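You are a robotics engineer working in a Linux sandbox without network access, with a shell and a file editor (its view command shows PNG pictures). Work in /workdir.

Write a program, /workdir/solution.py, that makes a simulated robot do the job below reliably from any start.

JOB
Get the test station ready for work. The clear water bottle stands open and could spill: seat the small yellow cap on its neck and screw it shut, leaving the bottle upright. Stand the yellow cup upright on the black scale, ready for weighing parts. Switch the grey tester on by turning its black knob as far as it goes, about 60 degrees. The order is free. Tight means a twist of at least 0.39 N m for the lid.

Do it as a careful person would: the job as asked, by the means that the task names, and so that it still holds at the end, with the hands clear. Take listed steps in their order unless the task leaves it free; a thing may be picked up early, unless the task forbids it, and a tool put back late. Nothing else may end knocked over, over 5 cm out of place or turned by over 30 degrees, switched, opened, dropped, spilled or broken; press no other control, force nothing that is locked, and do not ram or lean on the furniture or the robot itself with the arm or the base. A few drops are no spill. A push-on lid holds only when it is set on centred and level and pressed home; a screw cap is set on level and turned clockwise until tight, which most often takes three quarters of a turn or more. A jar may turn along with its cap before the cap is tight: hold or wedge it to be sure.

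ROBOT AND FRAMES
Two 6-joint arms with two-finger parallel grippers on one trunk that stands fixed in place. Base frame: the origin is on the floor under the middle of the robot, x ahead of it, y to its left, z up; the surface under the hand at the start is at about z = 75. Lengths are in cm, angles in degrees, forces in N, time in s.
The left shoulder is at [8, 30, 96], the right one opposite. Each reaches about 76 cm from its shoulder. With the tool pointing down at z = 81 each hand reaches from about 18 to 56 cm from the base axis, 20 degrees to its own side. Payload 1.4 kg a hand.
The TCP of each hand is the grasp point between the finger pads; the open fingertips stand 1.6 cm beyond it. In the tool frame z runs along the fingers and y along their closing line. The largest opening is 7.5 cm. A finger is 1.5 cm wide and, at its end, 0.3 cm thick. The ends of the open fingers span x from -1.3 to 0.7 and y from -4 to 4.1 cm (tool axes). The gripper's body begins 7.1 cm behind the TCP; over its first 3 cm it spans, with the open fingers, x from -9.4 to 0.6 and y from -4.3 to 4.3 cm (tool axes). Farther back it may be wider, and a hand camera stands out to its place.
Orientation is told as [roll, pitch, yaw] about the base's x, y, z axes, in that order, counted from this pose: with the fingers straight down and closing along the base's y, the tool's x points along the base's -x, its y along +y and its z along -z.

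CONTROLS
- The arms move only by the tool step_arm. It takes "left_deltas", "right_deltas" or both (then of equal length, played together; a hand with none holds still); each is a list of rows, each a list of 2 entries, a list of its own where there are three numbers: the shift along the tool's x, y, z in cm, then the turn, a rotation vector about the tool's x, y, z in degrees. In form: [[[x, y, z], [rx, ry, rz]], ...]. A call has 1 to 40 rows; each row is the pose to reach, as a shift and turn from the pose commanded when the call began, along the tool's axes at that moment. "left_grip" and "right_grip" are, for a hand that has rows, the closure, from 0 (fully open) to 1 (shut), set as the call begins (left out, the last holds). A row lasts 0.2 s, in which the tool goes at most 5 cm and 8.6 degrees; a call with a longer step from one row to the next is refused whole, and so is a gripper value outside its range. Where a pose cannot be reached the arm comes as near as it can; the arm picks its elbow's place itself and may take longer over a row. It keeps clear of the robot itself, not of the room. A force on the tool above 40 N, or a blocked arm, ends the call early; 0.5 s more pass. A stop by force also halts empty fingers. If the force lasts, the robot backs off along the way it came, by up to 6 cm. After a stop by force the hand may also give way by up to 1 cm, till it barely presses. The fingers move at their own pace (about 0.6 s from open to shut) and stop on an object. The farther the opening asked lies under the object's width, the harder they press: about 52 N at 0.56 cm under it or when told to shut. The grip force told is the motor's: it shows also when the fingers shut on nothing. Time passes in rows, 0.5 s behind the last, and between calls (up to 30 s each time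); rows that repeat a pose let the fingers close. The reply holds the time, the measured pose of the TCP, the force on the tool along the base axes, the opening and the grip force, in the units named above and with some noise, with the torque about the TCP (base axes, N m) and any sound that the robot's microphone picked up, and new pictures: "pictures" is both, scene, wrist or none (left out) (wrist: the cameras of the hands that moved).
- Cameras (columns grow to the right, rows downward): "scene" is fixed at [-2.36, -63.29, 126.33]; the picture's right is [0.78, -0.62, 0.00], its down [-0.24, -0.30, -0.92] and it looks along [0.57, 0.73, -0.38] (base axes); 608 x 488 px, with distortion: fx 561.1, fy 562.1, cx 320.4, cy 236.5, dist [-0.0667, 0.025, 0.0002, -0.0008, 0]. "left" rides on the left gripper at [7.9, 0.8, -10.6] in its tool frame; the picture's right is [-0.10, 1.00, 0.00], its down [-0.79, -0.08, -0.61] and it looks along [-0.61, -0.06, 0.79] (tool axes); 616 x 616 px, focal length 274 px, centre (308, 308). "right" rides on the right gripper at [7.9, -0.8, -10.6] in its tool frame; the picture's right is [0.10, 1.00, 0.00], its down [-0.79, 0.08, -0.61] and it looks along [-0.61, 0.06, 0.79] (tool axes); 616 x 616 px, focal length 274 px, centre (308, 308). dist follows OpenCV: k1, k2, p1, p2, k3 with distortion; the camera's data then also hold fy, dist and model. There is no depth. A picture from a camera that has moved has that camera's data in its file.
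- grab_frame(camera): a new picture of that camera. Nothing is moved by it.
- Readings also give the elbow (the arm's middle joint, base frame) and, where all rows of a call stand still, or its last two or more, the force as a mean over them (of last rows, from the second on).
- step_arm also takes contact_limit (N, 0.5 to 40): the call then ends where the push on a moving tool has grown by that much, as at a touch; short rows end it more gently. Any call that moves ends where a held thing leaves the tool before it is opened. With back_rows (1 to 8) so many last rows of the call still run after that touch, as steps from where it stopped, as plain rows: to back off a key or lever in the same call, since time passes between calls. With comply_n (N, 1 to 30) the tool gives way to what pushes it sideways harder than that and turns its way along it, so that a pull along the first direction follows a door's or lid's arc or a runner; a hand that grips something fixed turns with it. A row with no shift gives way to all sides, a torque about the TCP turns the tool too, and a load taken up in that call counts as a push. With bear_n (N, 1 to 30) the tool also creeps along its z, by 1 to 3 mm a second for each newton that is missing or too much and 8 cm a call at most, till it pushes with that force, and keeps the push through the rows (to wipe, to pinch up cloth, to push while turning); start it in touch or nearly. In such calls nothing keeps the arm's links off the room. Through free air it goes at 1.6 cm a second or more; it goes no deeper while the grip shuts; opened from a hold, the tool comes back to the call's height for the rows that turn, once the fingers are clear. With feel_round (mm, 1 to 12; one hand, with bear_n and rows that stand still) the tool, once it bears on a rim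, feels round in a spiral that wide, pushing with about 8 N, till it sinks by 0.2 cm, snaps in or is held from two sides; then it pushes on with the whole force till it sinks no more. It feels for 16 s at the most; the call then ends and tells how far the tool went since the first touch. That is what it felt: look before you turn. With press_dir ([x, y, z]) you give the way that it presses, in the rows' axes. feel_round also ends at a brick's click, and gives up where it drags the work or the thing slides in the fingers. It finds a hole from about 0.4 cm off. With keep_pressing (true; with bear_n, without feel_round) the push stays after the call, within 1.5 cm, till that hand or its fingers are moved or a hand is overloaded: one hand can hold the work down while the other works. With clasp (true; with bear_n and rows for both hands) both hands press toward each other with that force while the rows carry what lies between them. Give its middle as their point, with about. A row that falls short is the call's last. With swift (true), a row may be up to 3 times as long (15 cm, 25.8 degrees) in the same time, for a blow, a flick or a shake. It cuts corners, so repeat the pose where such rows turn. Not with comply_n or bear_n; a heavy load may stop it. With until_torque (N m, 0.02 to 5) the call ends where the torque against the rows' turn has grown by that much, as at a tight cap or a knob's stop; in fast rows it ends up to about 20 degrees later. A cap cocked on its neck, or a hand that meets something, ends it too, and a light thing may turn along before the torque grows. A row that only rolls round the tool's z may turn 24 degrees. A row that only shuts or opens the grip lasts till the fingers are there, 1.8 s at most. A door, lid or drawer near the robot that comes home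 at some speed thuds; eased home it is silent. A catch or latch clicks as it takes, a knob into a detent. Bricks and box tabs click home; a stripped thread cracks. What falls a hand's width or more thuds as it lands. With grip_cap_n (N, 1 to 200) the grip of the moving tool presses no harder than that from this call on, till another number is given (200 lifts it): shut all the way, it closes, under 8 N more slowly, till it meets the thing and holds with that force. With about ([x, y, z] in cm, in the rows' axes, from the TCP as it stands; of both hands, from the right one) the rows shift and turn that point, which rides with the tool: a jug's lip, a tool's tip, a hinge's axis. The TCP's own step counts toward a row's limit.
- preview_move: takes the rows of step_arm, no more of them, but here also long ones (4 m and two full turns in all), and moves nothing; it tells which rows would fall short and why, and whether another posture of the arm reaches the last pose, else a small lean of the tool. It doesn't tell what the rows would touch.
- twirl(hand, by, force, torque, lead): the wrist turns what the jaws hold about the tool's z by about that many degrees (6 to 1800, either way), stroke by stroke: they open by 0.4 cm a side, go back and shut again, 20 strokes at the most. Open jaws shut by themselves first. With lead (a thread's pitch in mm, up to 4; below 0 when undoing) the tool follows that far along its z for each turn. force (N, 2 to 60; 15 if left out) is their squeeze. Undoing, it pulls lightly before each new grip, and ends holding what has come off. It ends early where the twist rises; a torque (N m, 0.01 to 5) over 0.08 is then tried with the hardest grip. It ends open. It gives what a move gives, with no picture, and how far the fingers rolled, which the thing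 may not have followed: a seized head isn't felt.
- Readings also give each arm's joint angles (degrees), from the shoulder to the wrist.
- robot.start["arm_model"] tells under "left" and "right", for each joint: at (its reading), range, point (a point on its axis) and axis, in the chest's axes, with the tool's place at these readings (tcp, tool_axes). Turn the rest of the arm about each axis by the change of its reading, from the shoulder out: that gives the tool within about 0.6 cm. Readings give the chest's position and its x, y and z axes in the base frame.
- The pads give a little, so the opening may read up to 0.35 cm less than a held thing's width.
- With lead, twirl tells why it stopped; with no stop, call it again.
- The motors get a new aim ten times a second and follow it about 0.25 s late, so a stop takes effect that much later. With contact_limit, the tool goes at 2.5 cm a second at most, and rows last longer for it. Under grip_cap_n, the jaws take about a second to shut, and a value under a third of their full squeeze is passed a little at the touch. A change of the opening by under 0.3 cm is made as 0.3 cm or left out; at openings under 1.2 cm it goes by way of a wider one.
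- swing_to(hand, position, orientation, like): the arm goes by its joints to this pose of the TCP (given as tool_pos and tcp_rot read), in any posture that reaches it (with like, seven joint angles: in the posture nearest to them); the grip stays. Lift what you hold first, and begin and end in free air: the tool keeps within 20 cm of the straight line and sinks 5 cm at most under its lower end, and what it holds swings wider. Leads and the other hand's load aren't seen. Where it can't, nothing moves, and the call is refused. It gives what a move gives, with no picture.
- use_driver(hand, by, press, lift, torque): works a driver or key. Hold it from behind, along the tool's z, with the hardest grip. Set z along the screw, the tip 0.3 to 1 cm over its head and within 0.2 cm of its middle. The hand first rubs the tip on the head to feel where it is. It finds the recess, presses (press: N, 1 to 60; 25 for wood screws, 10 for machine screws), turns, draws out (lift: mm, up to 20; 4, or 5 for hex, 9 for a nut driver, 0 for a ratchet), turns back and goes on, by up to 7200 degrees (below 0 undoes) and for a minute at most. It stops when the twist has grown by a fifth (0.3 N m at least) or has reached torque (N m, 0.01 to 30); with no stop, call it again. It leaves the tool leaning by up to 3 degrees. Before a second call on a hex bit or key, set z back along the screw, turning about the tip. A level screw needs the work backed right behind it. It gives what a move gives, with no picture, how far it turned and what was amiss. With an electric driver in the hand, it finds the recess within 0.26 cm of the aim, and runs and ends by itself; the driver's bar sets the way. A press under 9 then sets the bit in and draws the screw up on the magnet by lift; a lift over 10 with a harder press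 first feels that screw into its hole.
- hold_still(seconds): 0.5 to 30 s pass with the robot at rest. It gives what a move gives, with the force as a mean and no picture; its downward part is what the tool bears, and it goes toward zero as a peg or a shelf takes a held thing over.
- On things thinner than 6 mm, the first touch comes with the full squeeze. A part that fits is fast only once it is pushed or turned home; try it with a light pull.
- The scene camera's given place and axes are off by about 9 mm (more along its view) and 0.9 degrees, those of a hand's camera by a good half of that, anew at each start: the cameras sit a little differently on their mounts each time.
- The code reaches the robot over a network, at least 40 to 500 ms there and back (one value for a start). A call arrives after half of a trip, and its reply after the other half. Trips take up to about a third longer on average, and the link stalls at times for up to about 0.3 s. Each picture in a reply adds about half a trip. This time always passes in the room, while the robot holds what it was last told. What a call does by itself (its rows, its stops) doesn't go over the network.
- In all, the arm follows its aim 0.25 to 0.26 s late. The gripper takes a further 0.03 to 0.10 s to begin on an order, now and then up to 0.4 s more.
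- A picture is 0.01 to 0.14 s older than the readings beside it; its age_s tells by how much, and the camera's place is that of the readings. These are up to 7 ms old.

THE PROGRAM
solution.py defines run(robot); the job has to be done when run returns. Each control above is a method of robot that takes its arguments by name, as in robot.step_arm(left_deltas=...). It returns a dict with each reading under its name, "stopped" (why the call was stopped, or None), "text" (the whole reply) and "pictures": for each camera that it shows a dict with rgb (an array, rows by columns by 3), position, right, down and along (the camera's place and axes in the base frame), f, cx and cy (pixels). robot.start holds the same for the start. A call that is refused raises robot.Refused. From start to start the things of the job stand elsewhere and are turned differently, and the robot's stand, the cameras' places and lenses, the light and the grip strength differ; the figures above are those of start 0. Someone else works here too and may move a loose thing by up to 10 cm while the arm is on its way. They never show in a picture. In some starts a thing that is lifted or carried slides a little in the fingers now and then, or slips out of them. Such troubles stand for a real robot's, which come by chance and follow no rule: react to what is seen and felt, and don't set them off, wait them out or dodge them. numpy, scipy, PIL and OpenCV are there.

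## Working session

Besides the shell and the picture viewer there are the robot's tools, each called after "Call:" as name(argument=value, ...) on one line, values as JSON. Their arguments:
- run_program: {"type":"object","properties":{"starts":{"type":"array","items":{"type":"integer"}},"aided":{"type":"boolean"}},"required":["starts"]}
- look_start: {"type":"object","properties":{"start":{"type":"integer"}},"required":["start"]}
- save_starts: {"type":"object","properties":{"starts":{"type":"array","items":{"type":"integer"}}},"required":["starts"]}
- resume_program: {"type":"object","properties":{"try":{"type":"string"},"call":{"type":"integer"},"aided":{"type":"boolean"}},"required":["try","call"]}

Start 0 reads:
time_s: 0.0
left_tool_pos: [39.77, 29.99, 88.46]
left_tcp_rot: [0.5, -0.2, -0.5]
left_ft_force: [0.6, -0.1, -0.6]
left_torque: [0.0, 0.0, 0.01]
left_finger_gap: 7.49
left_gripper_force: 0.2
left_joint angles: [0.3, 26.7, 0.0, 93.3, 59.8, 90.5, -0.2]
left_elbow: [19.89, 29.91, 119.6]
right_tool_pos: [39.91, -30.03, 88.44]
right_tcp_rot: [0.5, -0.4, 0.0]
right_ft_force: [-0.2, 0.8, 0.5]
right_torque: [0.0, 0.06, -0.02]
right_finger_gap: 7.49
right_gripper_force: 0.0
right_joint angles: [-0.3, 26.8, 0.0, 93.1, 59.6, 89.5, -0.3]
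right_elbow: [19.9, -30.11, 119.6]
chest position: [0.01, 0.01, 96.0]
chest axes: [[1.0, 0.0, 0.0], [0.0, 1.0, 0.0], [0.0, 0.0, 1.0]]
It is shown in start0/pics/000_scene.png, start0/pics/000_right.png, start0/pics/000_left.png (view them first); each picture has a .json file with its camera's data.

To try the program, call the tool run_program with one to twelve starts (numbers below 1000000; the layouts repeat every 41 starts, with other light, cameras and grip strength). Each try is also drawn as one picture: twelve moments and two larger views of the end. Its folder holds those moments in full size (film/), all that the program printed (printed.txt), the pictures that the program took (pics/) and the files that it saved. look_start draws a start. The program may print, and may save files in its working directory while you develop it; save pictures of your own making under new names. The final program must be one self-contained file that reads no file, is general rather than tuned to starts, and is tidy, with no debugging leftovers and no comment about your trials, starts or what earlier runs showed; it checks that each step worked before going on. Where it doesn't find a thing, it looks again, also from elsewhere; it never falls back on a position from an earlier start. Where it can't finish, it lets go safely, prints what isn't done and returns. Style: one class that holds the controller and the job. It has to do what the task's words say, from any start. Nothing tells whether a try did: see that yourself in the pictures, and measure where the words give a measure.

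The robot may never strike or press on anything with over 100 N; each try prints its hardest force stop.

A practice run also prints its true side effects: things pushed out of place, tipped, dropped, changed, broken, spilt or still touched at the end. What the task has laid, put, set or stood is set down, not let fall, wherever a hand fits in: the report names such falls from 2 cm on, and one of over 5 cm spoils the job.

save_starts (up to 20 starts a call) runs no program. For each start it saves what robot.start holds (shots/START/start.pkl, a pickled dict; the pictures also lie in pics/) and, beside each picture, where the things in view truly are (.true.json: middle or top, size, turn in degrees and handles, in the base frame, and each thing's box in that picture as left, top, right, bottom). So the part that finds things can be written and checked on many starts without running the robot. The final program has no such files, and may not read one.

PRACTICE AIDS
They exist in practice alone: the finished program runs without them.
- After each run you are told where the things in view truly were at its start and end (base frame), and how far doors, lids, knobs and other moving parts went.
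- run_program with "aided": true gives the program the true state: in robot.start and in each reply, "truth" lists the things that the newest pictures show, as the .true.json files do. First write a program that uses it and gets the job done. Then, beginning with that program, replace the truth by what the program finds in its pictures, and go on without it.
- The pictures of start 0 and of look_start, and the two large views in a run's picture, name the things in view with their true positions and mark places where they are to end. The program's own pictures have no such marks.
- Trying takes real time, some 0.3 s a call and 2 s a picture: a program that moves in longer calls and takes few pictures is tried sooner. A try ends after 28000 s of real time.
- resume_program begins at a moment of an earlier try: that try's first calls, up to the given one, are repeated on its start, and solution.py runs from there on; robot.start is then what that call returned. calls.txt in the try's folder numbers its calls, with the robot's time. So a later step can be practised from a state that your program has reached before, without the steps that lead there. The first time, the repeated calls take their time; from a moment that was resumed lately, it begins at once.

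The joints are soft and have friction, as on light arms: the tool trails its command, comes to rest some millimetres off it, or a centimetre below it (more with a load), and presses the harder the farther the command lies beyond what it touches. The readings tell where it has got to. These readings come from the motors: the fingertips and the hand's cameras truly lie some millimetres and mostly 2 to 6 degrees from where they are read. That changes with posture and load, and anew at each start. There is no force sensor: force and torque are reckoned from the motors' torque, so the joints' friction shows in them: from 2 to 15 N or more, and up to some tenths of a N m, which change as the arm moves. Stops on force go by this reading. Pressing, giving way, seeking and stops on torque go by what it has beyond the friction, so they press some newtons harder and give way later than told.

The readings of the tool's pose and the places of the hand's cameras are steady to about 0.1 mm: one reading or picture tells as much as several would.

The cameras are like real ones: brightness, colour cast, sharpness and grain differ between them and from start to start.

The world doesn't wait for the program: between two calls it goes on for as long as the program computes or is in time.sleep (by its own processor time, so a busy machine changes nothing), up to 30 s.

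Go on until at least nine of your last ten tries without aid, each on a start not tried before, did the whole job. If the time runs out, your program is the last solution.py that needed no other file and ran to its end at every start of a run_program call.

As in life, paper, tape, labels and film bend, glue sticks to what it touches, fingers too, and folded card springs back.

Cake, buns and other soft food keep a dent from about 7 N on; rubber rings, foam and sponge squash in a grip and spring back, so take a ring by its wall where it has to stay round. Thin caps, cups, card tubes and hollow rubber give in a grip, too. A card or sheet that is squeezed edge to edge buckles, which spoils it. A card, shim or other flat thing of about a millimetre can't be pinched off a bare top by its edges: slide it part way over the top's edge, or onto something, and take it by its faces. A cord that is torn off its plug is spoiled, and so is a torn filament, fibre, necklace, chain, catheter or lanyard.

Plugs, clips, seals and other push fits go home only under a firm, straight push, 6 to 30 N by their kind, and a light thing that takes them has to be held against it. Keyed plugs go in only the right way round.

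```bash
cd /workdir; ls -laR . | head -50; cat start0/pics/*.json; nproc; free -g; python3 -c "import cv2, scipy, numpy; print(cv2.__version__, scipy.__version__, numpy.__version__)"; pip list 2>/dev/null
```

```text
.:
total 16
drwxr-xr-x  4 agent agent 4096 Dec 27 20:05 .
drwxr-xr-x 22 root  root  4096 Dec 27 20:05 ..
drwxr-xr-x  2 agent agent 4096 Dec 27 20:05 pics
drwxr-xr-x  3 agent agent 4096 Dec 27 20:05 start0

./pics:
total 8
drwxr-xr-x 2 agent agent 4096 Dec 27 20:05 .
drwxr-xr-x 4 agent agent 4096 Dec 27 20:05 ..

./start0:
total 12
drwxr-xr-x 3 agent agent 4096 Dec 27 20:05 .
drwxr-xr-x 4 agent agent 4096 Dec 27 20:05 ..
drwxr-xr-x 2 agent agent 4096 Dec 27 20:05 pics

./start0/pics:
total 1448
drwxr-xr-x 2 agent agent   4096 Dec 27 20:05 .
drwxr-xr-x 3 agent agent   4096 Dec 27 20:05 ..
-rw-r--r-- 1 agent agent    195 Jan  1  1970 000_left.json
-rw-r--r-- 1 agent agent 524712 Jan  1  1970 000_left.png
-rw-r--r-- 1 agent agent    193 Jan  1  1970 000_right.json
-rw-r--r-- 1 agent agent 501010 Jan  1  1970 000_right.png
-rw-r--r-- 1 agent agent    275 Jan  1  1970 000_scene.json
-rw-r--r-- 1 agent agent 429003 Jan  1  1970 000_scene.png
{"position": [31.82, 30.85, 99.07], "right": [0.1044, 0.9945, 0.0079], "down": [0.7848, -0.0872, 0.6137], "along": [0.611, -0.0579, -0.7896], "f": 274.5, "cx": 308.0, "cy": 308.0, "age_s": 0.108}{"position": [31.89, -30.82, 99.03], "right": [-0.0994, 0.995, 0.0084], "down": [0.7826, 0.073, 0.6182], "along": [0.6144, 0.0681, -0.786], "f": 274.5, "cx": 308.0, "cy": 308.0, "age_s": 0.086}{"position": [-2.36, -63.29, 126.33], "right": [0.7844, -0.6202, 0.0], "down": [-0.2362, -0.2988, -0.9246], "along": [0.5734, 0.7253, -0.3809], "f": 561.1, "cx": 320.4, "cy": 236.5, "fy": 562.1, "dist": [-0.0667, 0.025, 0.0002, -0.0008, 0], "model":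 "radial", "age_s": 0.087}2
               total        used        free      shared  buff/cache   available
Mem:               3           0           3           0           0           3
Swap:              0           0           0
4.12.0 1.16.1 2.3.5
```

View /workdir/start0/pics/000_scene.png

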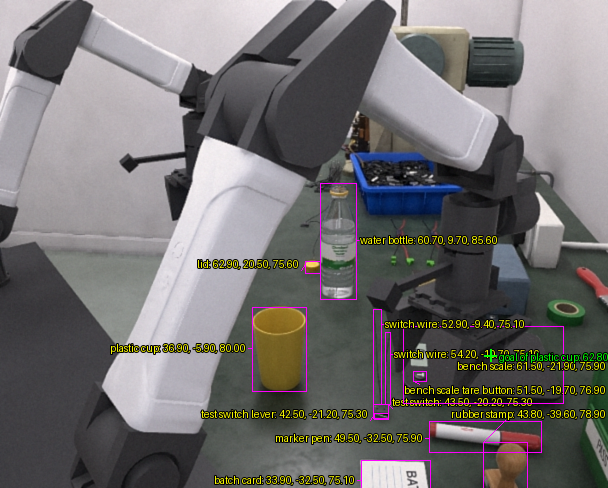

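View /workdir/start0/pics/000_right.png

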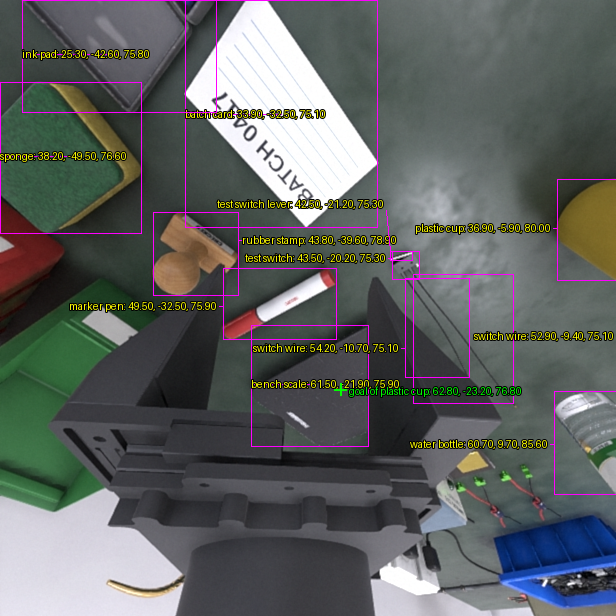

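View /workdir/start0/pics/000_left.png

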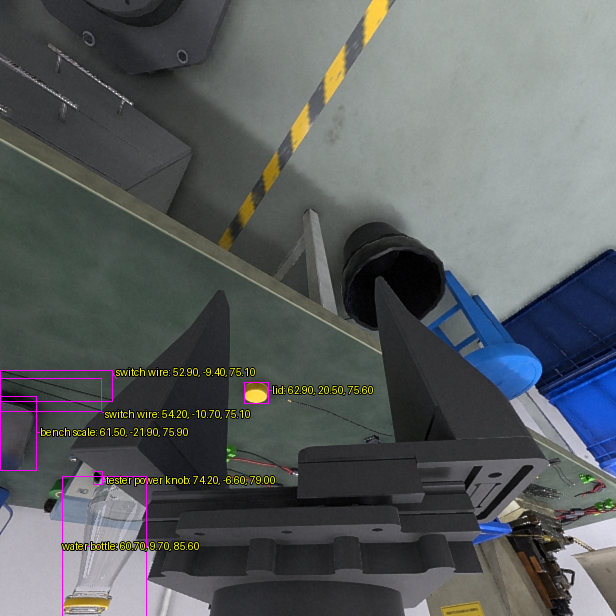

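Call:
save_starts(starts=[0,1,2,3,4,5,6,7,8,9,10,11,12,13,14,15,16,17,18,19])

```text
shots/0: start.pkl, pics/000_scene.true.json, pics/000_right.true.json, pics/000_left.true.json
shots/1: start.pkl, pics/000_scene.true.json, pics/000_right.true.json, pics/000_left.true.json
shots/2: start.pkl, pics/000_scene.true.json, pics/000_right.true.json, pics/000_left.true.json
shots/3: start.pkl, pics/000_scene.true.json, pics/000_right.true.json, pics/000_left.true.json
shots/4: start.pkl, pics/000_scene.true.json, pics/000_right.true.json, pics/000_left.true.json
shots/5: start.pkl, pics/000_scene.true.json, pics/000_right.true.json, pics/000_left.true.json
shots/6: start.pkl, pics/000_scene.true.json, pics/000_right.true.json, pics/000_left.true.json
shots/7: start.pkl, pics/000_scene.true.json, pics/000_right.true.json, pics/000_left.true.json
shots/8: start.pkl, pics/000_scene.true.json, pics/000_right.true.json, pics/000_left.true.json
shots/9: start.pkl, pics/000_scene.true.json, pics/000_right.true.json, pics/000_left.true.json
shots/10: start.pkl, pics/000_scene.true.json, pics/000_right.true.json, pics/000_left.true.json
shots/11: start.pkl, pics/000_scene.true.json, pics/000_right.true.json, pics/000_left.true.json
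shots/12: start.pkl, pics/000_scene.true.json, pics/000_right.true.json, pics/000_left.true.json
shots/13: start.pkl, pics/000_scene.true.json, pics/000_right.true.json, pics/000_left.true.json
shots/14: start.pkl, pics/000_scene.true.json, pics/000_right.true.json, pics/000_left.true.json
shots/15: start.pkl, pics/000_scene.true.json, pics/000_right.true.json, pics/000_left.true.json
shots/16: start.pkl, pics/000_scene.true.json, pics/000_right.true.json, pics/000_left.true.json
shots/17: start.pkl, pics/000_scene.true.json, pics/000_right.true.json, pics/000_left.true.json
shots/18: start.pkl, pics/000_scene.true.json, pics/000_right.true.json, pics/000_left.true.json
shots/19: start.pkl, pics/000_scene.true.json, pics/000_right.true.json, pics/000_left.true.json
```

Call:
look_start(start=1)

```text
time_s: 0.0
left_tool_pos: [39.75, 29.73, 88.55]
left_tcp_rot: [-0.4, -0.2, -0.6]
left_ft_force: [-0.4, 0.6, -0.5]
left_torque: [-0.01, 0.01, 0.03]
left_finger_gap: 7.49
left_gripper_force: 0.1
left_joint angles: [0.3, 26.7, 0.0, 93.2, 60.0, 89.6, -0.3]
left_elbow: [19.8, 29.9, 119.59]
right_tool_pos: [39.69, -30.0, 88.44]
right_tcp_rot: [-0.4, 0.1, 0.5]
right_ft_force: [-0.8, -0.3, 0.6]
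right_torque: [0.03, 0.01, 0.0]
right_finger_gap: 7.49
right_gripper_force: 0.0
right_joint angles: [0.2, 26.8, 0.0, 93.3, 59.9, 90.4, -0.3]
right_elbow: [19.9, -29.9, 119.58]
chest position: [0.01, 0.0, 96.0]
chest axes: [[1.0, 0.0, 0.0], [0.0, 1.0, 0.0], [0.0, 0.0, 1.0]]
pictures: runs/002_start1/pics/000_scene.png, runs/002_start1/pics/000_right.png, runs/002_start1/pics/000_left.png
```

Call:
save_starts(starts=[20,21,22,23,24,25,26,27,28,29])

```text
shots/20: start.pkl, pics/000_scene.true.json, pics/000_right.true.json, pics/000_left.true.json
shots/21: start.pkl, pics/000_scene.true.json, pics/000_right.true.json, pics/000_left.true.json
shots/22: start.pkl, pics/000_scene.true.json, pics/000_right.true.json, pics/000_left.true.json
shots/23: start.pkl, pics/000_scene.true.json, pics/000_right.true.json, pics/000_left.true.json
shots/24: start.pkl, pics/000_scene.true.json, pics/000_right.true.json, pics/000_left.true.json
shots/25: start.pkl, pics/000_scene.true.json, pics/000_right.true.json, pics/000_left.true.json
shots/26: start.pkl, pics/000_scene.true.json, pics/000_right.true.json, pics/000_left.true.json
shots/27: start.pkl, pics/000_scene.true.json, pics/000_right.true.json, pics/000_left.true.json
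shots/28: start.pkl, pics/000_scene.true.json, pics/000_right.true.json, pics/000_left.true.json
shots/29: start.pkl, pics/000_scene.true.json, pics/000_right.true.json, pics/000_left.true.json
```

```bash
cd /workdir; ls -R shots/0; cat shots/0/pics/*.true.json; python3 -c "
import pickle
d=pickle.load(open('shots/0/start.pkl','rb'))
for k,v in d.items():
    if k=='pictures':
        for c,p in v.items(): print(c,{a:(b if a!='rgb' else b.shape) for a,b in p.items()})
    else: print(k,repr(v))
"
```

```text
shots/0:
pics
start.pkl

shots/0/pics:
000_left.json
000_left.png
000_left.true.json
000_right.json
000_right.png
000_right.true.json
000_scene.json
000_scene.png
000_scene.true.json
{"time_s": 0.0, "things": [{"name": "plastic cup", "centre": [36.9, -5.9, 80.0], "size": [7.4, 7.2, 10.0], "yaw": -5.0, "tilt": 0, "foot_top_z": [75.0, 85.0]}, {"name": "bench scale pan", "top": [62.8, -23.2, 76.8], "size": [14.6, 14.0], "yaw": -135.0}, {"name": "tester power knob", "centre": [74.2, -6.6, 79.0], "handles": [[73.8, -6.2, 79.0]], "moves": "turns", "axis": [0.71, -0.71, 0.0], "pivot": [74.7, -7.1, 79.0], "now": 0.0, "shut_open": [0.0, 60.0], "box": [93, 471, 102, 484]}, {"name": "water bottle", "centre": [60.7, 9.7, 85.6], "size": [6.4, 6.4, 21.3], "yaw": -34.0, "tilt": 0, "foot_top_z": [75.0, 96.3], "box": [62, 476, 146, 616]}, {"name": "rubber stamp", "centre": [43.8, -39.6, 78.9], "size": [6.2, 3.2, 7.8], "yaw": -125.0, "tilt": 0, "foot_top_z": [75.0, 82.8], "handles": [[43.8, -39.6, 81.1]]}, {"name": "batch card", "centre": [33.9, -32.5, 75.1], "size": [12.7, 7.6, 0.2], "yaw": -131.0, "tilt": 0, "foot_top_z": [75.0, 75.2]}, {"name": "marker pen", "centre": [49.5, -32.5, 75.9], "size": [13.5, 2.0, 1.8], "yaw": -50.0, "tilt": 0, "foot_top_z": [75.0, 76.8]}, {"name": "test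 switch lever", "centre": [42.5, -21.2, 75.3], "handles": [[42.8, -21.8, 75.3]], "moves": "turns", "axis": [0.0, 0.0, 1.0], "pivot": [42.1, -20.3, 75.3], "now": -0.0, "shut_open": [0.0, 16.0]}, {"name": "test switch", "centre": [43.5, -20.2, 75.3], "size": [2.1, 2.0, 0.7], "yaw": -135.0, "tilt": 0, "foot_top_z": [75.0, 75.7]}, {"name": "bench scale tare button", "centre": [51.5, -19.7, 76.9], "handles": [[51.5, -19.7, 77.1]], "moves": "slides", "axis": [0.0, 0.0, -1.0], "now": -0.0, "shut_open": [0.0, 0.2]}, {"name": "sponge", "centre": [38.2, -49.5, 76.6], "corners": [[43.2, -51.5, 75.3], [38.1, -44.1, 75.3], [33.2, -47.6, 76.7], [38.3, -54.9, 77.9]], "top_z": 78.2}, {"name": "ink pad", "centre": [25.3, -42.6, 75.8], "size": [11.0, 14.4, 1.6], "yaw": -135.0, "tilt": 0, "foot_top_z": [75.0, 76.6]}, {"name": "bench scale", "centre": [61.5, -21.9, 75.9], "size": [17.0, 22.0, 1.8], "yaw": -135.0, "tilt": 0, "foot_top_z": [75.0, 76.8], "box": [0, 396, 36, 470]}, {"name": "switch wire", "centre": [54.2, -10.7, 75.1], "corners": [[64.2, -1.8, 75.1], [64.2, -1.8, 75.1], [44.6, -20.0, 75.3], [44.6, -20.0, 75.3]], "top_z": 75.3, "box": [0, 378, 101, 411]}, {"name": "lid", "centre": [62.9, 20.5, 75.6], "size": [3.2, 3.2, 1.3], "yaw": -135.0, "tilt": 0, "foot_top_z": [75.0, 76.3], "box": [244, 382, 268, 403]}, {"name": "switch wire", "centre": [52.9, -9.4, 75.1], "corners": [[44.1, -19.5, 75.3], [61.7, 0.7, 75.1], [61.7, 0.7, 75.1], [44.1, -19.5, 75.3]], "top_z": 75.3, "box": [0, 370, 112, 401]}]}{"time_s": 0.0, "things": [{"name": "plastic cup", "centre": [36.9, -5.9, 80.0], "size": [7.4, 7.2, 10.0], "yaw": -5.0, "tilt": 0, "foot_top_z": [75.0, 85.0], "box": [557, 179, 616, 280]}, {"name": "bench scale pan", "top": [62.8, -23.2, 76.8], "size": [14.6, 14.0], "yaw": -135.0}, {"name":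 "tester power knob", "centre": [74.2, -6.6, 79.0], "handles": [[73.8, -6.2, 79.0]], "moves": "turns", "axis": [0.71, -0.71, 0.0], "pivot": [74.7, -7.1, 79.0], "now": 0.0, "shut_open": [0.0, 60.0]}, {"name": "water bottle", "centre": [60.7, 9.7, 85.6], "size": [6.4, 6.4, 21.3], "yaw": -34.0, "tilt": 0, "foot_top_z": [75.0, 96.3], "box": [554, 391, 616, 494]}, {"name": "rubber stamp", "centre": [43.8, -39.6, 78.9], "size": [6.2, 3.2, 7.8], "yaw": -125.0, "tilt": 0, "foot_top_z": [75.0, 82.8], "handles": [[43.8, -39.6, 81.1]], "box": [153, 212, 238, 295]}, {"name": "batch card", "centre": [33.9, -32.5, 75.1], "size": [12.7, 7.6, 0.2], "yaw": -131.0, "tilt": 0, "foot_top_z": [75.0, 75.2], "box": [185, 0, 377, 227]}, {"name": "marker pen", "centre": [49.5, -32.5, 75.9], "size": [13.5, 2.0, 1.8], "yaw": -50.0, "tilt": 0, "foot_top_z": [75.0, 76.8], "box": [223, 268, 336, 339]}, {"name": "test switch lever", "centre": [42.5, -21.2, 75.3], "handles": [[42.8, -21.8, 75.3]], "moves": "turns", "axis": [0.0, 0.0, 1.0], "pivot": [42.1, -20.3, 75.3], "now": -0.0, "shut_open": [0.0, 16.0], "box": [390, 251, 412, 260]}, {"name": "test switch", "centre": [43.5, -20.2, 75.3], "size": [2.1, 2.0, 0.7], "yaw": -135.0, "tilt": 0, "foot_top_z": [75.0, 75.7], "box": [392, 251, 419, 279]}, {"name": "bench scale tare button", "centre": [51.5, -19.7, 76.9], "handles": [[51.5, -19.7, 77.1]], "moves": "slides", "axis": [0.0, 0.0, -1.0], "now": -0.0, "shut_open": [0.0, 0.2]}, {"name": "sponge", "centre": [38.2, -49.5, 76.6], "corners": [[43.2, -51.5, 75.3], [38.1, -44.1, 75.3], [33.2, -47.6, 76.7], [38.3, -54.9, 77.9]], "top_z": 78.2, "box": [0, 82, 141, 233]}, {"name": "ink pad", "centre": [25.3, -42.6, 75.8], "size": [11.0, 14.4, 1.6], "yaw": -135.0, "tilt": 0, "foot_top_z": [75.0, 76.6], "box": [22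, 0, 216, 112]}, {"name": "bench scale", "centre": [61.5, -21.9, 75.9], "size": [17.0, 22.0, 1.8], "yaw": -135.0, "tilt": 0, "foot_top_z": [75.0, 76.8], "box": [251, 325, 368, 446]}, {"name": "switch wire", "centre": [54.2, -10.7, 75.1], "corners": [[64.2, -1.8, 75.1], [64.2, -1.8, 75.1], [44.6, -20.0, 75.3], [44.6, -20.0, 75.3]], "top_z": 75.3, "box": [405, 278, 469, 377]}, {"name": "lid", "centre": [62.9, 20.5, 75.6], "size": [3.2, 3.2, 1.3], "yaw": -135.0, "tilt": 0, "foot_top_z": [75.0, 76.3]}, {"name": "switch wire", "centre": [52.9, -9.4, 75.1], "corners": [[44.1, -19.5, 75.3], [61.7, 0.7, 75.1], [61.7, 0.7, 75.1], [44.1, -19.5, 75.3]], "top_z": 75.3, "box": [413, 274, 513, 403]}]}{"time_s": 0.0, "things": [{"name": "plastic cup", "centre": [36.9, -5.9, 80.0], "size": [7.4, 7.2, 10.0], "yaw": -5.0, "tilt": 0, "foot_top_z": [75.0, 85.0], "box": [252, 307, 306, 391]}, {"name": "bench scale pan", "top": [62.8, -23.2, 76.8], "size": [14.6, 14.0], "yaw": -135.0}, {"name": "tester power knob", "centre": [74.2, -6.6, 79.0], "handles": [[73.8, -6.2, 79.0]], "moves": "turns", "axis": [0.71, -0.71, 0.0], "pivot": [74.7, -7.1, 79.0], "now": 0.0, "shut_open": [0.0, 60.0]}, {"name": "water bottle", "centre": [60.7, 9.7, 85.6], "size": [6.4, 6.4, 21.3], "yaw": -34.0, "tilt": 0, "foot_top_z": [75.0, 96.3], "box": [320, 183, 356, 299]}, {"name": "rubber stamp", "centre": [43.8, -39.6, 78.9], "size": [6.2, 3.2, 7.8], "yaw": -125.0, "tilt": 0, "foot_top_z": [75.0, 82.8], "handles": [[43.8, -39.6, 81.1]], "box": [483, 442, 527, 496]}, {"name": "batch card", "centre": [33.9, -32.5, 75.1], "size": [12.7, 7.6, 0.2], "yaw": -131.0, "tilt": 0, "foot_top_z": [75.0, 75.2], "box": [361, 460, 430, 497]}, {"name": "marker pen", "centre": [49.5, -32.5, 75.9], "size": [13.5, 2.0, 1.8], "yaw": -50.0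, "tilt": 0, "foot_top_z": [75.0, 76.8], "box": [429, 421, 541, 452]}, {"name": "test switch lever", "centre": [42.5, -21.2, 75.3], "handles": [[42.8, -21.8, 75.3]], "moves": "turns", "axis": [0.0, 0.0, 1.0], "pivot": [42.1, -20.3, 75.3], "now": -0.0, "shut_open": [0.0, 16.0], "box": [374, 413, 388, 419]}, {"name": "test switch", "centre": [43.5, -20.2, 75.3], "size": [2.1, 2.0, 0.7], "yaw": -135.0, "tilt": 0, "foot_top_z": [75.0, 75.7], "box": [373, 404, 388, 418]}, {"name": "bench scale tare button", "centre": [51.5, -19.7, 76.9], "handles": [[51.5, -19.7, 77.1]], "moves": "slides", "axis": [0.0, 0.0, -1.0], "now": -0.0, "shut_open": [0.0, 0.2], "box": [413, 371, 426, 381]}, {"name": "sponge", "centre": [38.2, -49.5, 76.6], "corners": [[43.2, -51.5, 75.3], [38.1, -44.1, 75.3], [33.2, -47.6, 76.7], [38.3, -54.9, 77.9]], "top_z": 78.2}, {"name": "ink pad", "centre": [25.3, -42.6, 75.8], "size": [11.0, 14.4, 1.6], "yaw": -135.0, "tilt": 0, "foot_top_z": [75.0, 76.6]}, {"name": "bench scale", "centre": [61.5, -21.9, 75.9], "size": [17.0, 22.0, 1.8], "yaw": -135.0, "tilt": 0, "foot_top_z": [75.0, 76.8], "box": [403, 326, 563, 403]}, {"name": "switch wire", "centre": [54.2, -10.7, 75.1], "corners": [[64.2, -1.8, 75.1], [64.2, -1.8, 75.1], [44.6, -20.0, 75.3], [44.6, -20.0, 75.3]], "top_z": 75.3, "box": [385, 332, 390, 404]}, {"name": "lid", "centre": [62.9, 20.5, 75.6], "size": [3.2, 3.2, 1.3], "yaw": -135.0, "tilt": 0, "foot_top_z": [75.0, 76.3], "box": [305, 261, 320, 273]}, {"name": "switch wire", "centre": [52.9, -9.4, 75.1], "corners": [[44.1, -19.5, 75.3], [61.7, 0.7, 75.1], [61.7, 0.7, 75.1], [44.1, -19.5, 75.3]], "top_z": 75.3, "box": [373, 309, 381, 404]}]}stopped None
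text 'time_s: 0.0\nleft_tool_pos: [39.77, 29.99, 88.46]\nleft_tcp_rot: [0.5, -0.2, -0.5]\nleft_ft_force: [0.6, -0.1, -0.6]\nleft_torque: [0.0, 0.0, 0.01]\nleft_finger_gap: 7.49\nleft_gripper_force: 0.2\nleft_joint angles: [0.3, 26.7, 0.0, 93.3, 59.8, 90.5, -0.2]\nleft_elbow: [19.89, 29.91, 119.6]\nright_tool_pos: [39.91, -30.03, 88.44]\nright_tcp_rot: [0.5, -0.4, 0.0]\nright_ft_force: [-0.2, 0.8, 0.5]\nright_torque: [0.0, 0.06, -0.02]\nright_finger_gap: 7.49\nright_gripper_force: 0.0\nright_joint angles: [-0.3, 26.8, 0.0, 93.1, 59.6, 89.5, -0.3]\nright_elbow: [19.9, -30.11, 119.6]\nchest position: [0.01, 0.01, 96.0]\nchest axes: [[1.0, 0.0, 0.0], [0.0, 1.0, 0.0], [0.0, 0.0, 1.0]]'
time_s 0.0
left_tool_pos [39.77, 29.99, 88.46]
left_tcp_rot [0.5, -0.2, -0.5]
left_ft_force [0.6, -0.1, -0.6]
left_torque [0.0, 0.0, 0.01]
left_finger_gap 7.49
left_gripper_force 0.2
left_joint angles [0.3, 26.7, 0.0, 93.3, 59.8, 90.5, -0.2]
left_elbow [19.89, 29.91, 119.6]
right_tool_pos [39.91, -30.03, 88.44]
right_tcp_rot [0.5, -0.4, 0.0]
right_ft_force [-0.2, 0.8, 0.5]
right_torque [0.0, 0.06, -0.02]
right_finger_gap 7.49
right_gripper_force 0.0
right_joint angles [-0.3, 26.8, 0.0, 93.1, 59.6, 89.5, -0.3]
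right_elbow [19.9, -30.11, 119.6]
chest position [0.01, 0.01, 96.0]
chest axes [[1.0, 0.0, 0.0], [0.0, 1.0, 0.0], [0.0, 0.0, 1.0]]
scene {'position': array([ -2.36, -63.29, 126.33]), 'right': array([ 0.7844, -0.6202,  0.    ]), 'down': array([-0.2362, -0.2988, -0.9246]), 'along': array([ 0.5734,  0.7253, -0.3809]), 'f': 561.1, 'cx': 320.4, 'cy': 236.5, 'fy': 562.1, 'dist': array([-0.0667,  0.025 ,  0.0002, -0.0008,  0.    ]), 'model': 'radial', 'age_s': 0.087, 'rgb': (488, 608, 3)}
right {'position': array([ 31.89, -30.82,  99.03]), 'right': array([-0.0994,  0.995 ,  0.0084]), 'down': array([0.7826, 0.073 , 0.6182]), 'along': array([ 0.6144,  0.0681, -0.786 ]), 'f': 274.5, 'cx': 308.0, 'cy': 308.0, 'age_s': 0.086, 'rgb': (616, 616, 3)}
left {'position': array([31.82, 30.85, 99.07]), 'right': array([0.1044, 0.9945, 0.0079]), 'down': array([ 0.7848, -0.0872,  0.6137]), 'along': array([ 0.611 , -0.0579, -0.7896]), 'f': 274.5, 'cx': 308.0, 'cy': 308.0, 'age_s': 0.108, 'rgb': (616, 616, 3)}
arm_model {'left': {'at': [0.28, 26.75, 0.0, 93.29, 59.78, 90.45, -0.18], 'range': [[-148.0, 173.0], [-88.0, 118.0], [0.0, 0.0], [2.0, 175.0], [-88.0, 88.0], [2.0, 178.0], [-118.0, 118.0]], 'point': [[6.0, 30.0, -4.09], [8.0, 29.99, 0.0], [8.0, 29.99, 0.0], [19.88, 29.93, 23.58], [44.09, 29.81, 16.51], [48.07, 29.79, 9.12], [44.13, 29.84, 5.58]], 'axis': [[0.0, 0.0, -1.0], [0.005, 1.0, 0.0], [0.0, 0.0, 0.0], [0.005, 1.0, 0.0], [0.005, 1.0, 0.0], [1.0, -0.005, 0.0032], [-0.0033, -0.0079, 1.0]], 'slides': [False, False, False, False, False, False, False], 'tcp': [39.77, 29.98, -7.54], 'tool_axes': [[-1.0, 0.0081, -0.0032], [0.008, 0.9999, 0.0079], [0.0033, 0.0079, -1.0]]}, 'right': {'at': [-0.26, 26.84, 0.0, 93.15, 59.6, 89.45, -0.3], 'range': [[-148.0, 173.0], [-88.0, 118.0], [0.0, 0.0], [2.0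, 175.0], [-88.0, 88.0], [2.0, 178.0], [-118.0, 118.0]], 'point': [[6.0, -30.0, -4.09], [8.0, -30.01, 0.0], [8.0, -30.01, 0.0], [19.92, -30.06, 23.56], [44.14, -30.17, 16.51], [48.14, -30.19, 9.14], [44.22, -30.14, 5.58]], 'axis': [[0.0, 0.0, 1.0], [0.0045, 1.0, 0.0], [0.0, 0.0, 0.0], [0.0045, 1.0, 0.0], [0.0045, 1.0, 0.0], [-1.0, 0.0045, -0.0073], [0.0074, 0.0095, -0.9999]], 'slides': [False, False, False, False, False, False, False], 'tcp': [39.91, -30.02, -7.55], 'tool_axes': [[-1.0, -0.0006, -0.0074], [-0.0007, 1.0, 0.0095], [0.0074, 0.0095, -0.9999]]}}
```

```bash
cd /workdir; mkdir -p dev; cat > dev/summ.py <<'E'
import json,pickle,sys,glob,os
import numpy as np
for s in sorted(int(os.path.basename(p)) for p in glob.glob('shots/*')):
    t=json.load(open(f'shots/{s}/pics/000_scene.true.json'))['things']
    D={x['name']:x for x in t}
    for c in ('left','right'):
        for x in json.load(open(f'shots/{s}/pics/000_{c}.true.json'))['things']: D.setdefault(x['name'],x)
    d=pickle.load(open(f'shots/{s}/start.pkl','rb'))
    g=lambda n,k: D[n].get(k) if n in D else None
    print(s,'cup',g('plastic cup','centre'),g('plastic cup','size'),g('plastic cup','tilt'),'bot',g('water bottle','centre'),g('water bottle','size'),'lid',g('lid','centre'),g('lid','size'),g('lid','tilt'),'pan',g('bench scale pan','top'),g('bench scale pan','size'),g('bench scale pan','yaw'),'knob',g('tester power knob','centre'),g('tester power knob','axis'))
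    print('     ',d['left_tool_pos'],d['right_tool_pos'],d['pictures']['scene']['position'],d['pictures']['scene']['along'],d['pictures']['scene']['f'],d['pictures']['left']['f'],d['pictures']['right']['f'],sorted(set(D)-{'plastic cup','water bottle','lid','bench scale pan','tester power knob','bench scale'}) if s<3 else '')
E
python3 dev/summ.py
cat > dev/mont.py <<'E'
import sys,cv2,numpy as np
out=sys.argv[1]; nc=int(sys.argv[2]); sc=float(sys.argv[3])
ims=[cv2.imread(p) for p in sys.argv[4:]]
H=max(i.shape[0] for i in ims);W=max(i.shape[1] for i in ims)
ims=[cv2.resize(cv2.copyMakeBorder(i,0,H-i.shape[0],0,W-i.shape[1],0),None,fx=sc,fy=sc,interpolation=cv2.INTER_AREA if sc<1 else cv2.INTER_CUBIC) for i in ims]
while len(ims)%nc: ims.append(ims[0]*0)
cv2.imwrite(out,np.vstack([np.hstack(ims[i:i+nc]) for i in range(0,len(ims),nc)]))
E
python3 dev/mont.py pics/m1.png 3 1 shots/{0,1,2,3,4,5,6,7,8}/pics/000_scene.png
```

```text
0 cup [36.9, -5.9, 80.0] [7.4, 7.2, 10.0] 0 bot [60.7, 9.7, 85.6] [6.4, 6.4, 21.3] lid [62.9, 20.5, 75.6] [3.2, 3.2, 1.3] 0 pan [62.8, -23.2, 76.8] [14.6, 14.0] -135.0 knob [74.2, -6.6, 79.0] [0.71, -0.71, 0.0]
      [39.77, 29.99, 88.46] [39.91, -30.03, 88.44] [ -2.36 -63.29 126.33] [ 0.5734  0.7253 -0.3809] 561.1 274.5 274.5 ['batch card', 'bench scale tare button', 'ink pad', 'marker pen', 'rubber stamp', 'sponge', 'switch wire', 'test switch', 'test switch lever']
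1 cup [34.6, -2.1, 80.0] [7.4, 7.2, 10.0] 0 bot [55.4, 4.6, 85.6] [6.4, 6.4, 21.3] lid [59.4, 17.0, 75.6] [3.2, 3.2, 1.3] 0 pan [59.3, -26.7, 76.8] [14.6, 14.0] -135.0 knob [70.7, -10.1, 79.0] [0.71, -0.71, 0.0]
      [39.75, 29.73, 88.55] [39.69, -30.0, 88.44] [ 32.88  45.51 164.74] [ 0.0556 -0.5981 -0.7995] 629.6 274.5 274.5 ['batch card', 'bench scale tare button', 'ink pad', 'marker pen', 'rubber stamp', 'sponge', 'switch wire', 'test switch', 'test switch lever']
2 cup [30.3, -9.5, 80.0] [7.4, 7.2, 10.0] 0 bot [50.5, 8.8, 85.6] [6.4, 6.4, 21.3] lid [62.9, 20.5, 75.6] [3.2, 3.2, 1.3] 0 pan [62.8, -23.2, 76.8] [14.6, 14.0] -135.0 knob [74.2, -6.6, 79.0] [0.71, -0.71, 0.0]
      [39.85, 29.73, 88.98] [39.38, -29.99, 88.41] [ 75.97  52.   153.73] [-0.3394 -0.584  -0.7374] 597.4 274.5 274.5 ['batch card', 'bench scale tare button', 'ink pad', 'marker pen', 'rubber stamp', 'sponge', 'switch wire', 'test switch', 'test switch lever']
3 cup [36.6, -16.8, 80.0] [7.4, 7.2, 10.0] 0 bot [47.9, 10.5, 85.6] [6.4, 6.4, 21.3] lid [62.9, 20.5, 75.6] [3.2, 3.2, 1.3] 0 pan [62.8, -23.2, 76.8] [14.6, 14.0] -135.0 knob [74.2, -6.6, 79.0] [0.71, -0.71, 0.0]
      [39.69, 30.07, 88.59] [39.79, -30.03, 88.47] [ 96.4   42.49 142.2 ] [-0.587  -0.5279 -0.6138] 545.1 274.5 274.5 
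4 cup [41.6, -6.4, 80.0] [7.4, 7.2, 10.0] 0 bot [56.4, 6.3, 85.6] [6.4, 6.4, 21.3] lid None None None pan [59.3, -26.7, 76.8] [14.6, 14.0] -135.0 knob [70.7, -10.1, 79.0] [0.71, -0.71, 0.0]
      [39.71, 30.28, 88.49] [39.78, -29.98, 88.43] [ 52.52 -53.9  167.52] [-0.1115  0.4983 -0.8598] 485.5 274.5 274.5 
5 cup [31.7, -14.3, 80.0] [7.4, 7.2, 10.0] 0 bot [58.2, 4.2, 85.6] [6.4, 6.4, 21.3] lid [66.5, 17.0, 75.6] [3.2, 3.2, 1.3] 0 pan [66.3, -26.7, 76.8] [14.6, 14.0] -135.0 knob [77.7, -10.1, 79.0] [0.71, -0.71, 0.0]
      [39.76, 29.97, 88.56] [39.77, -29.97, 88.45] [ 98.82  50.88 190.09] [-0.3888 -0.461  -0.7977] 630.2 274.5 274.5 
6 cup [31.4, -13.6, 80.0] [7.4, 7.2, 10.0] 0 bot [47.8, 7.5, 85.6] [6.4, 6.4, 21.3] lid [62.9, 20.5, 75.6] [3.2, 3.2, 1.3] 0 pan [62.8, -23.2, 76.8] [14.6, 14.0] -135.0 knob [74.2, -6.6, 79.0] [0.71, -0.71, 0.0]
      [39.9, 29.69, 88.5] [39.92, -29.93, 88.41] [ 60.39  59.63 147.64] [-0.2009 -0.7001 -0.6852] 594.2 274.5 274.5 
7 cup [48.3, -4.9, 80.0] [7.4, 7.2, 10.0] 0 bot [44.5, 6.0, 85.6] [6.4, 6.4, 21.3] lid [62.9, 20.5, 75.6] [3.2, 3.2, 1.3] 0 pan [62.8, -23.2, 76.8] [14.6, 14.0] -135.0 knob [74.2, -6.6, 79.0] [0.71, -0.71, 0.0]
      [39.98, 30.02, 88.59] [39.53, -30.03, 88.44] [ 91.28  26.85 164.71] [-0.491  -0.3413 -0.8015] 548.4 274.5 274.5 
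8 cup [42.7, 2.3, 80.0] [7.4, 7.2, 10.0] 0 bot [55.2, 13.7, 85.6] [6.4, 6.4, 21.3] lid [62.9, 20.5, 75.6] [3.2, 3.2, 1.3] 0 pan [62.8, -23.2, 76.8] [14.6, 14.0] -135.0 knob [74.2, -6.6, 79.0] [0.71, -0.71, 0.0]
      [39.6, 29.74, 88.81] [39.81, -29.97, 88.43] [ 90.78  34.92 160.97] [-0.4602 -0.4016 -0.7918] 625.4 274.5 274.5 
9 cup [37.8, -12.2, 80.0] [7.4, 7.2, 10.0] 0 bot [49.3, 3.7, 85.6] [6.4, 6.4, 21.3] lid [62.9, 20.5, 75.6] [3.2, 3.2, 1.3] 0 pan [62.8, -23.2, 76.8] [14.6, 14.0] -135.0 knob [74.2, -6.6, 79.0] [0.71, -0.71, 0.0]
      [39.8, 30.01, 88.48] [39.65, -30.09, 88.45] [   7.63 -107.91  139.37] [ 0.378   0.8493 -0.3684] 630.2 274.5 274.5 
10 cup [42.8, -20.5, 80.0] [7.4, 7.2, 10.0] 0 bot [42.6, 8.6, 85.6] [6.4, 6.4, 21.3] lid [40.0, 29.0, 75.6] [3.2, 3.2, 1.3] 0 pan [70.8, -2.0, 76.8] [14.6, 14.0] -90.0 knob [67.1, 17.8, 79.0] [1.0, 0.0, 0.0]
      [39.65, 29.75, 88.44] [39.78, -30.09, 88.43] [ 81.11 -63.67 143.43] [-0.4529  0.6844 -0.5714] 521.7 274.5 274.5 
11 cup [43.2, -3.6, 80.0] [7.4, 7.2, 10.0] 0 bot [52.3, 7.6, 85.6] [6.4, 6.4, 21.3] lid [59.4, 17.0, 75.6] [3.2, 3.2, 1.3] 0 pan [59.3, -26.7, 76.8] [14.6, 14.0] -135.0 knob [70.7, -10.1, 79.0] [0.71, -0.71, 0.0]
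      [39.69, 29.99, 88.52] [39.86, -29.98, 88.42] [ 19.46 -22.62 176.39] [ 0.3302  0.2172 -0.9186] 630.2 274.5 274.5 
12 cup [39.4, -8.8, 80.0] [7.4, 7.2, 10.0] 0 bot [56.4, 10.1, 85.6] [6.4, 6.4, 21.3] lid [62.9, 20.5, 75.6] [3.2, 3.2, 1.3] 0 pan [62.8, -23.2, 76.8] [14.6, 14.0] -135.0 knob [74.2, -6.6, 79.0] [0.71, -0.71, 0.0]
      [39.38, 30.1, 89.02] [39.74, -30.0, 88.42] [ 2.3800e+00 -2.0000e-02  1.4755e+02] [ 0.4637 -0.0015 -0.886 ] 256.5 274.5 274.5 
13 cup [33.2, 0.1, 80.0] [7.4, 7.2, 10.0] 0 bot [47.7, 18.7, 85.6] [6.4, 6.4, 21.3] lid [62.9, 20.5, 75.6] [3.2, 3.2, 1.3] 0 pan [62.8, -23.2, 76.8] [14.6, 14.0] -135.0 knob [74.2, -6.6, 79.0] [0.71, -0.71, 0.0]
      [39.64, 29.77, 88.48] [39.72, -29.75, 88.43] [ 41.36 -55.83 164.31] [-0.0297  0.6003 -0.7992] 439.6 274.5 274.5 
14 cup [42.4, 0.1, 80.0] [7.4, 7.2, 10.0] 0 bot [52.0, 12.0, 85.6] [6.4, 6.4, 21.3] lid [62.9, 20.5, 75.6] [3.2, 3.2, 1.3] 0 pan [62.8, -23.2, 76.8] [14.6, 14.0] -135.0 knob [74.2, -6.6, 79.0] [0.71, -0.71, 0.0]
      [39.94, 30.23, 88.6] [39.93, -29.94, 88.46] [114.08  25.13 144.34] [-0.74   -0.3378 -0.5816] 597.9 274.5 274.5 
15 cup [36.8, -0.1, 80.0] [7.4, 7.2, 10.0] 0 bot [45.5, 7.1, 85.6] [6.4, 6.4, 21.3] lid [59.4, 17.0, 75.6] [3.2, 3.2, 1.3] 0 pan [59.3, -26.7, 76.8] [14.6, 14.0] -135.0 knob [70.7, -10.1, 79.0] [0.71, -0.71, 0.0]
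      [39.79, 29.73, 88.52] [39.67, -30.01, 88.43] [ 71.41  47.36 160.35] [-0.326  -0.5381 -0.7773] 622.5 274.5 274.5 
16 cup [26.0, -12.7, 80.0] [7.4, 7.2, 10.0] 0 bot [50.7, 24.0, 85.6] [6.4, 6.4, 21.3] lid [59.4, 17.0, 75.6] [3.2, 3.2, 1.3] 0 pan [59.3, -26.7, 76.8] [14.6, 14.0] -135.0 knob [70.7, -10.1, 79.0] [0.71, -0.71, 0.0]
      [30.57, 30.01, 88.5] [39.76, -29.97, 88.43] [  8.4  -13.5  177.23] [ 0.2859  0.1431 -0.9475] 395.6 274.5 274.5 
17 cup [30.8, -1.7, 80.0] [7.4, 7.2, 10.0] 0 bot [48.1, 21.2, 85.6] [6.4, 6.4, 21.3] lid [59.4, 17.0, 75.6] [3.2, 3.2, 1.3] 0 pan [59.3, -26.7, 76.8] [14.6, 14.0] -135.0 knob [70.7, -10.1, 79.0] [0.71, -0.71, 0.0]
      [39.79, 30.1, 88.54] [39.68, -29.94, 88.41] [ 96.99  45.5  144.83] [-0.6103 -0.5095 -0.6066] 605.9 274.5 274.5 
18 cup [39.8, -2.2, 80.0] [7.4, 7.2, 10.0] 0 bot [52.5, 3.7, 85.6] [6.4, 6.4, 21.3] lid [62.9, 20.5, 75.6] [3.2, 3.2, 1.3] 0 pan [62.8, -23.2, 76.8] [14.6, 14.0] -135.0 knob [74.2, -6.6, 79.0] [0.71, -0.71, 0.0]
      [39.77, 29.77, 88.52] [39.75, -30.0, 88.41] [ 27.64  72.24 187.57] [ 0.1205 -0.6047 -0.7873] 630.2 274.5 274.5 
19 cup [39.7, -8.1, 80.0] [7.4, 7.2, 10.0] 0 bot [59.6, 8.7, 85.6] [6.4, 6.4, 21.3] lid [62.9, 20.5, 75.6] [3.2, 3.2, 1.3] 0 pan [62.8, -23.2, 76.8] [14.6, 14.0] -135.0 knob [74.2, -6.6, 79.0] [0.71, -0.71, 0.0]
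      [39.76, 30.03, 88.51] [39.81, -30.28, 88.44] [ 83.22  34.17 164.92] [-0.3798 -0.401  -0.8336] 588.9 274.5 274.5 
20 cup [40.0, 1.6, 80.0] [7.4, 7.2, 10.0] 0 bot [52.6, 6.9, 85.6] [6.4, 6.4, 21.3] lid [62.9, 20.5, 75.6] [3.2, 3.2, 1.3] 0 pan [62.8, -23.2, 76.8] [14.6, 14.0] -135.0 knob [74.2, -6.6, 79.0] [0.71, -0.71, 0.0]
      [39.73, 30.08, 88.53] [39.86, -30.34, 88.4] [ 94.26  43.05 152.25] [-0.5122 -0.5061 -0.694 ] 586.3 274.5 274.5 
21 cup [35.0, -14.8, 80.0] [7.4, 7.2, 10.0] 0 bot [52.6, 18.4, 85.6] [6.4, 6.4, 21.3] lid [62.9, 20.5, 75.6] [3.2, 3.2, 1.3] 0 pan [62.8, -23.2, 76.8] [14.6, 14.0] -135.0 knob [74.2, -6.6, 79.0] [0.71, -0.71, 0.0]
      [39.9, 29.72, 88.68] [39.5, -30.33, 88.55] [ 78.38  45.33 154.35] [-0.4001 -0.5174 -0.7564] 539.4 274.5 274.5 
22 cup [48.1, -13.0, 80.0] [7.4, 7.2, 10.0] 0 bot [48.1, 3.8, 85.6] [6.4, 6.4, 21.3] lid [62.9, 13.4, 75.6] [3.2, 3.2, 1.3] 0 pan [62.8, -30.3, 76.8] [14.6, 14.0] -135.0 knob [74.2, -13.7, 79.0] [0.71, -0.71, 0.0]
      [39.77, 29.73, 88.49] [39.77, -30.3, 88.45] [113.53  24.26 147.68] [-0.7169 -0.3709 -0.5903] 624.3 274.5 274.5 
23 cup [30.2, -16.9, 80.0] [7.4, 7.2, 10.0] 0 bot [56.5, 9.7, 85.6] [6.4, 6.4, 21.3] lid [62.9, 20.5, 75.6] [3.2, 3.2, 1.3] 0 pan [62.8, -23.2, 76.8] [14.6, 14.0] -135.0 knob [74.2, -6.6, 79.0] [0.71, -0.71, 0.0]
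      [39.66, 29.78, 88.51] [39.71, -29.96, 88.43] [  2.95   0.71 148.12] [ 0.5289  0.0496 -0.8472] 293.8 274.5 274.5 
24 cup [22.4, -29.4, 80.0] [7.4, 7.2, 10.0] 0 bot [41.4, -29.0, 85.6] [6.4, 6.4, 21.3] lid [59.0, -35.0, 75.6] [3.2, 3.2, 1.3] 0 pan None None None knob [47.8, -62.1, 79.0] [0.0, -1.0, 0.0]
      [39.76, 30.14, 89.17] [49.86, -29.83, 87.88] [105.75  19.75 155.1 ] [-0.6793 -0.4707 -0.5629] 630.2 274.5 274.5 
25 cup [41.7, -12.2, 80.0] [7.4, 7.2, 10.0] 0 bot [52.0, 7.4, 85.6] [6.4, 6.4, 21.3] lid [62.9, 13.4, 75.6] [3.2, 3.2, 1.3] 0 pan [62.8, -30.3, 76.8] [14.6, 14.0] -135.0 knob [74.2, -13.7, 79.0] [0.71, -0.71, 0.0]
      [39.66, 30.1, 88.53] [39.76, -29.98, 88.43] [ 30.47  46.62 163.58] [ 0.16   -0.6418 -0.75  ] 630.2 274.5 274.5 
26 cup [39.6, -16.0, 80.0] [7.4, 7.2, 10.0] 0 bot [58.5, 23.3, 85.6] [6.4, 6.4, 21.3] lid [66.5, 17.0, 75.6] [3.2, 3.2, 1.3] 0 pan [66.3, -26.7, 76.8] [14.6, 14.0] -135.0 knob [77.7, -10.1, 79.0] [0.71, -0.71, 0.0]
      [39.88, 30.32, 88.5] [39.78, -29.96, 88.43] [ 76.92  53.32 153.26] [-0.3533 -0.5986 -0.7189] 613.7 274.5 274.5 
27 cup [38.7, -4.6, 80.0] [7.4, 7.2, 10.0] 0 bot [55.9, 13.2, 85.6] [6.4, 6.4, 21.3] lid [62.9, 20.5, 75.6] [3.2, 3.2, 1.3] 0 pan [62.8, -23.2, 76.8] [14.6, 14.0] -135.0 knob [74.2, -6.6, 79.0] [0.71, -0.71, 0.0]
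      [39.8, 29.99, 89.32] [40.05, -30.07, 88.85] [107.24  34.67 145.76] [-0.6611 -0.4281 -0.6162] 615.8 274.5 274.5 
28 cup [33.6, -3.2, 80.0] [7.4, 7.2, 10.0] 0 bot [53.1, 2.8, 85.6] [6.4, 6.4, 21.3] lid [62.9, 20.5, 75.6] [3.2, 3.2, 1.3] 0 pan [62.8, -23.2, 76.8] [14.6, 14.0] -135.0 knob [74.2, -6.6, 79.0] [0.71, -0.71, 0.0]
      [39.46, 30.0, 88.83] [39.85, -30.19, 88.39] [ 86.79  33.99 164.07] [-0.4206 -0.399  -0.8148] 588.5 274.5 274.5 
29 cup [40.2, -10.5, 80.0] [7.4, 7.2, 10.0] 0 bot [24.3, 14.4, 85.6] [6.4, 6.4, 21.3] lid [35.0, 34.0, 75.6] [3.2, 3.2, 1.3] 0 pan [65.8, 3.0, 76.8] [14.6, 14.0] -90.0 knob [62.1, 22.8, 79.0] [1.0, 0.0, 0.0]
      [39.61, 30.08, 88.8] [39.88, -30.29, 88.44] [ 79.78 -50.72 152.91] [-0.4487  0.6084 -0.6546] 499.8 274.5 274.5 
```

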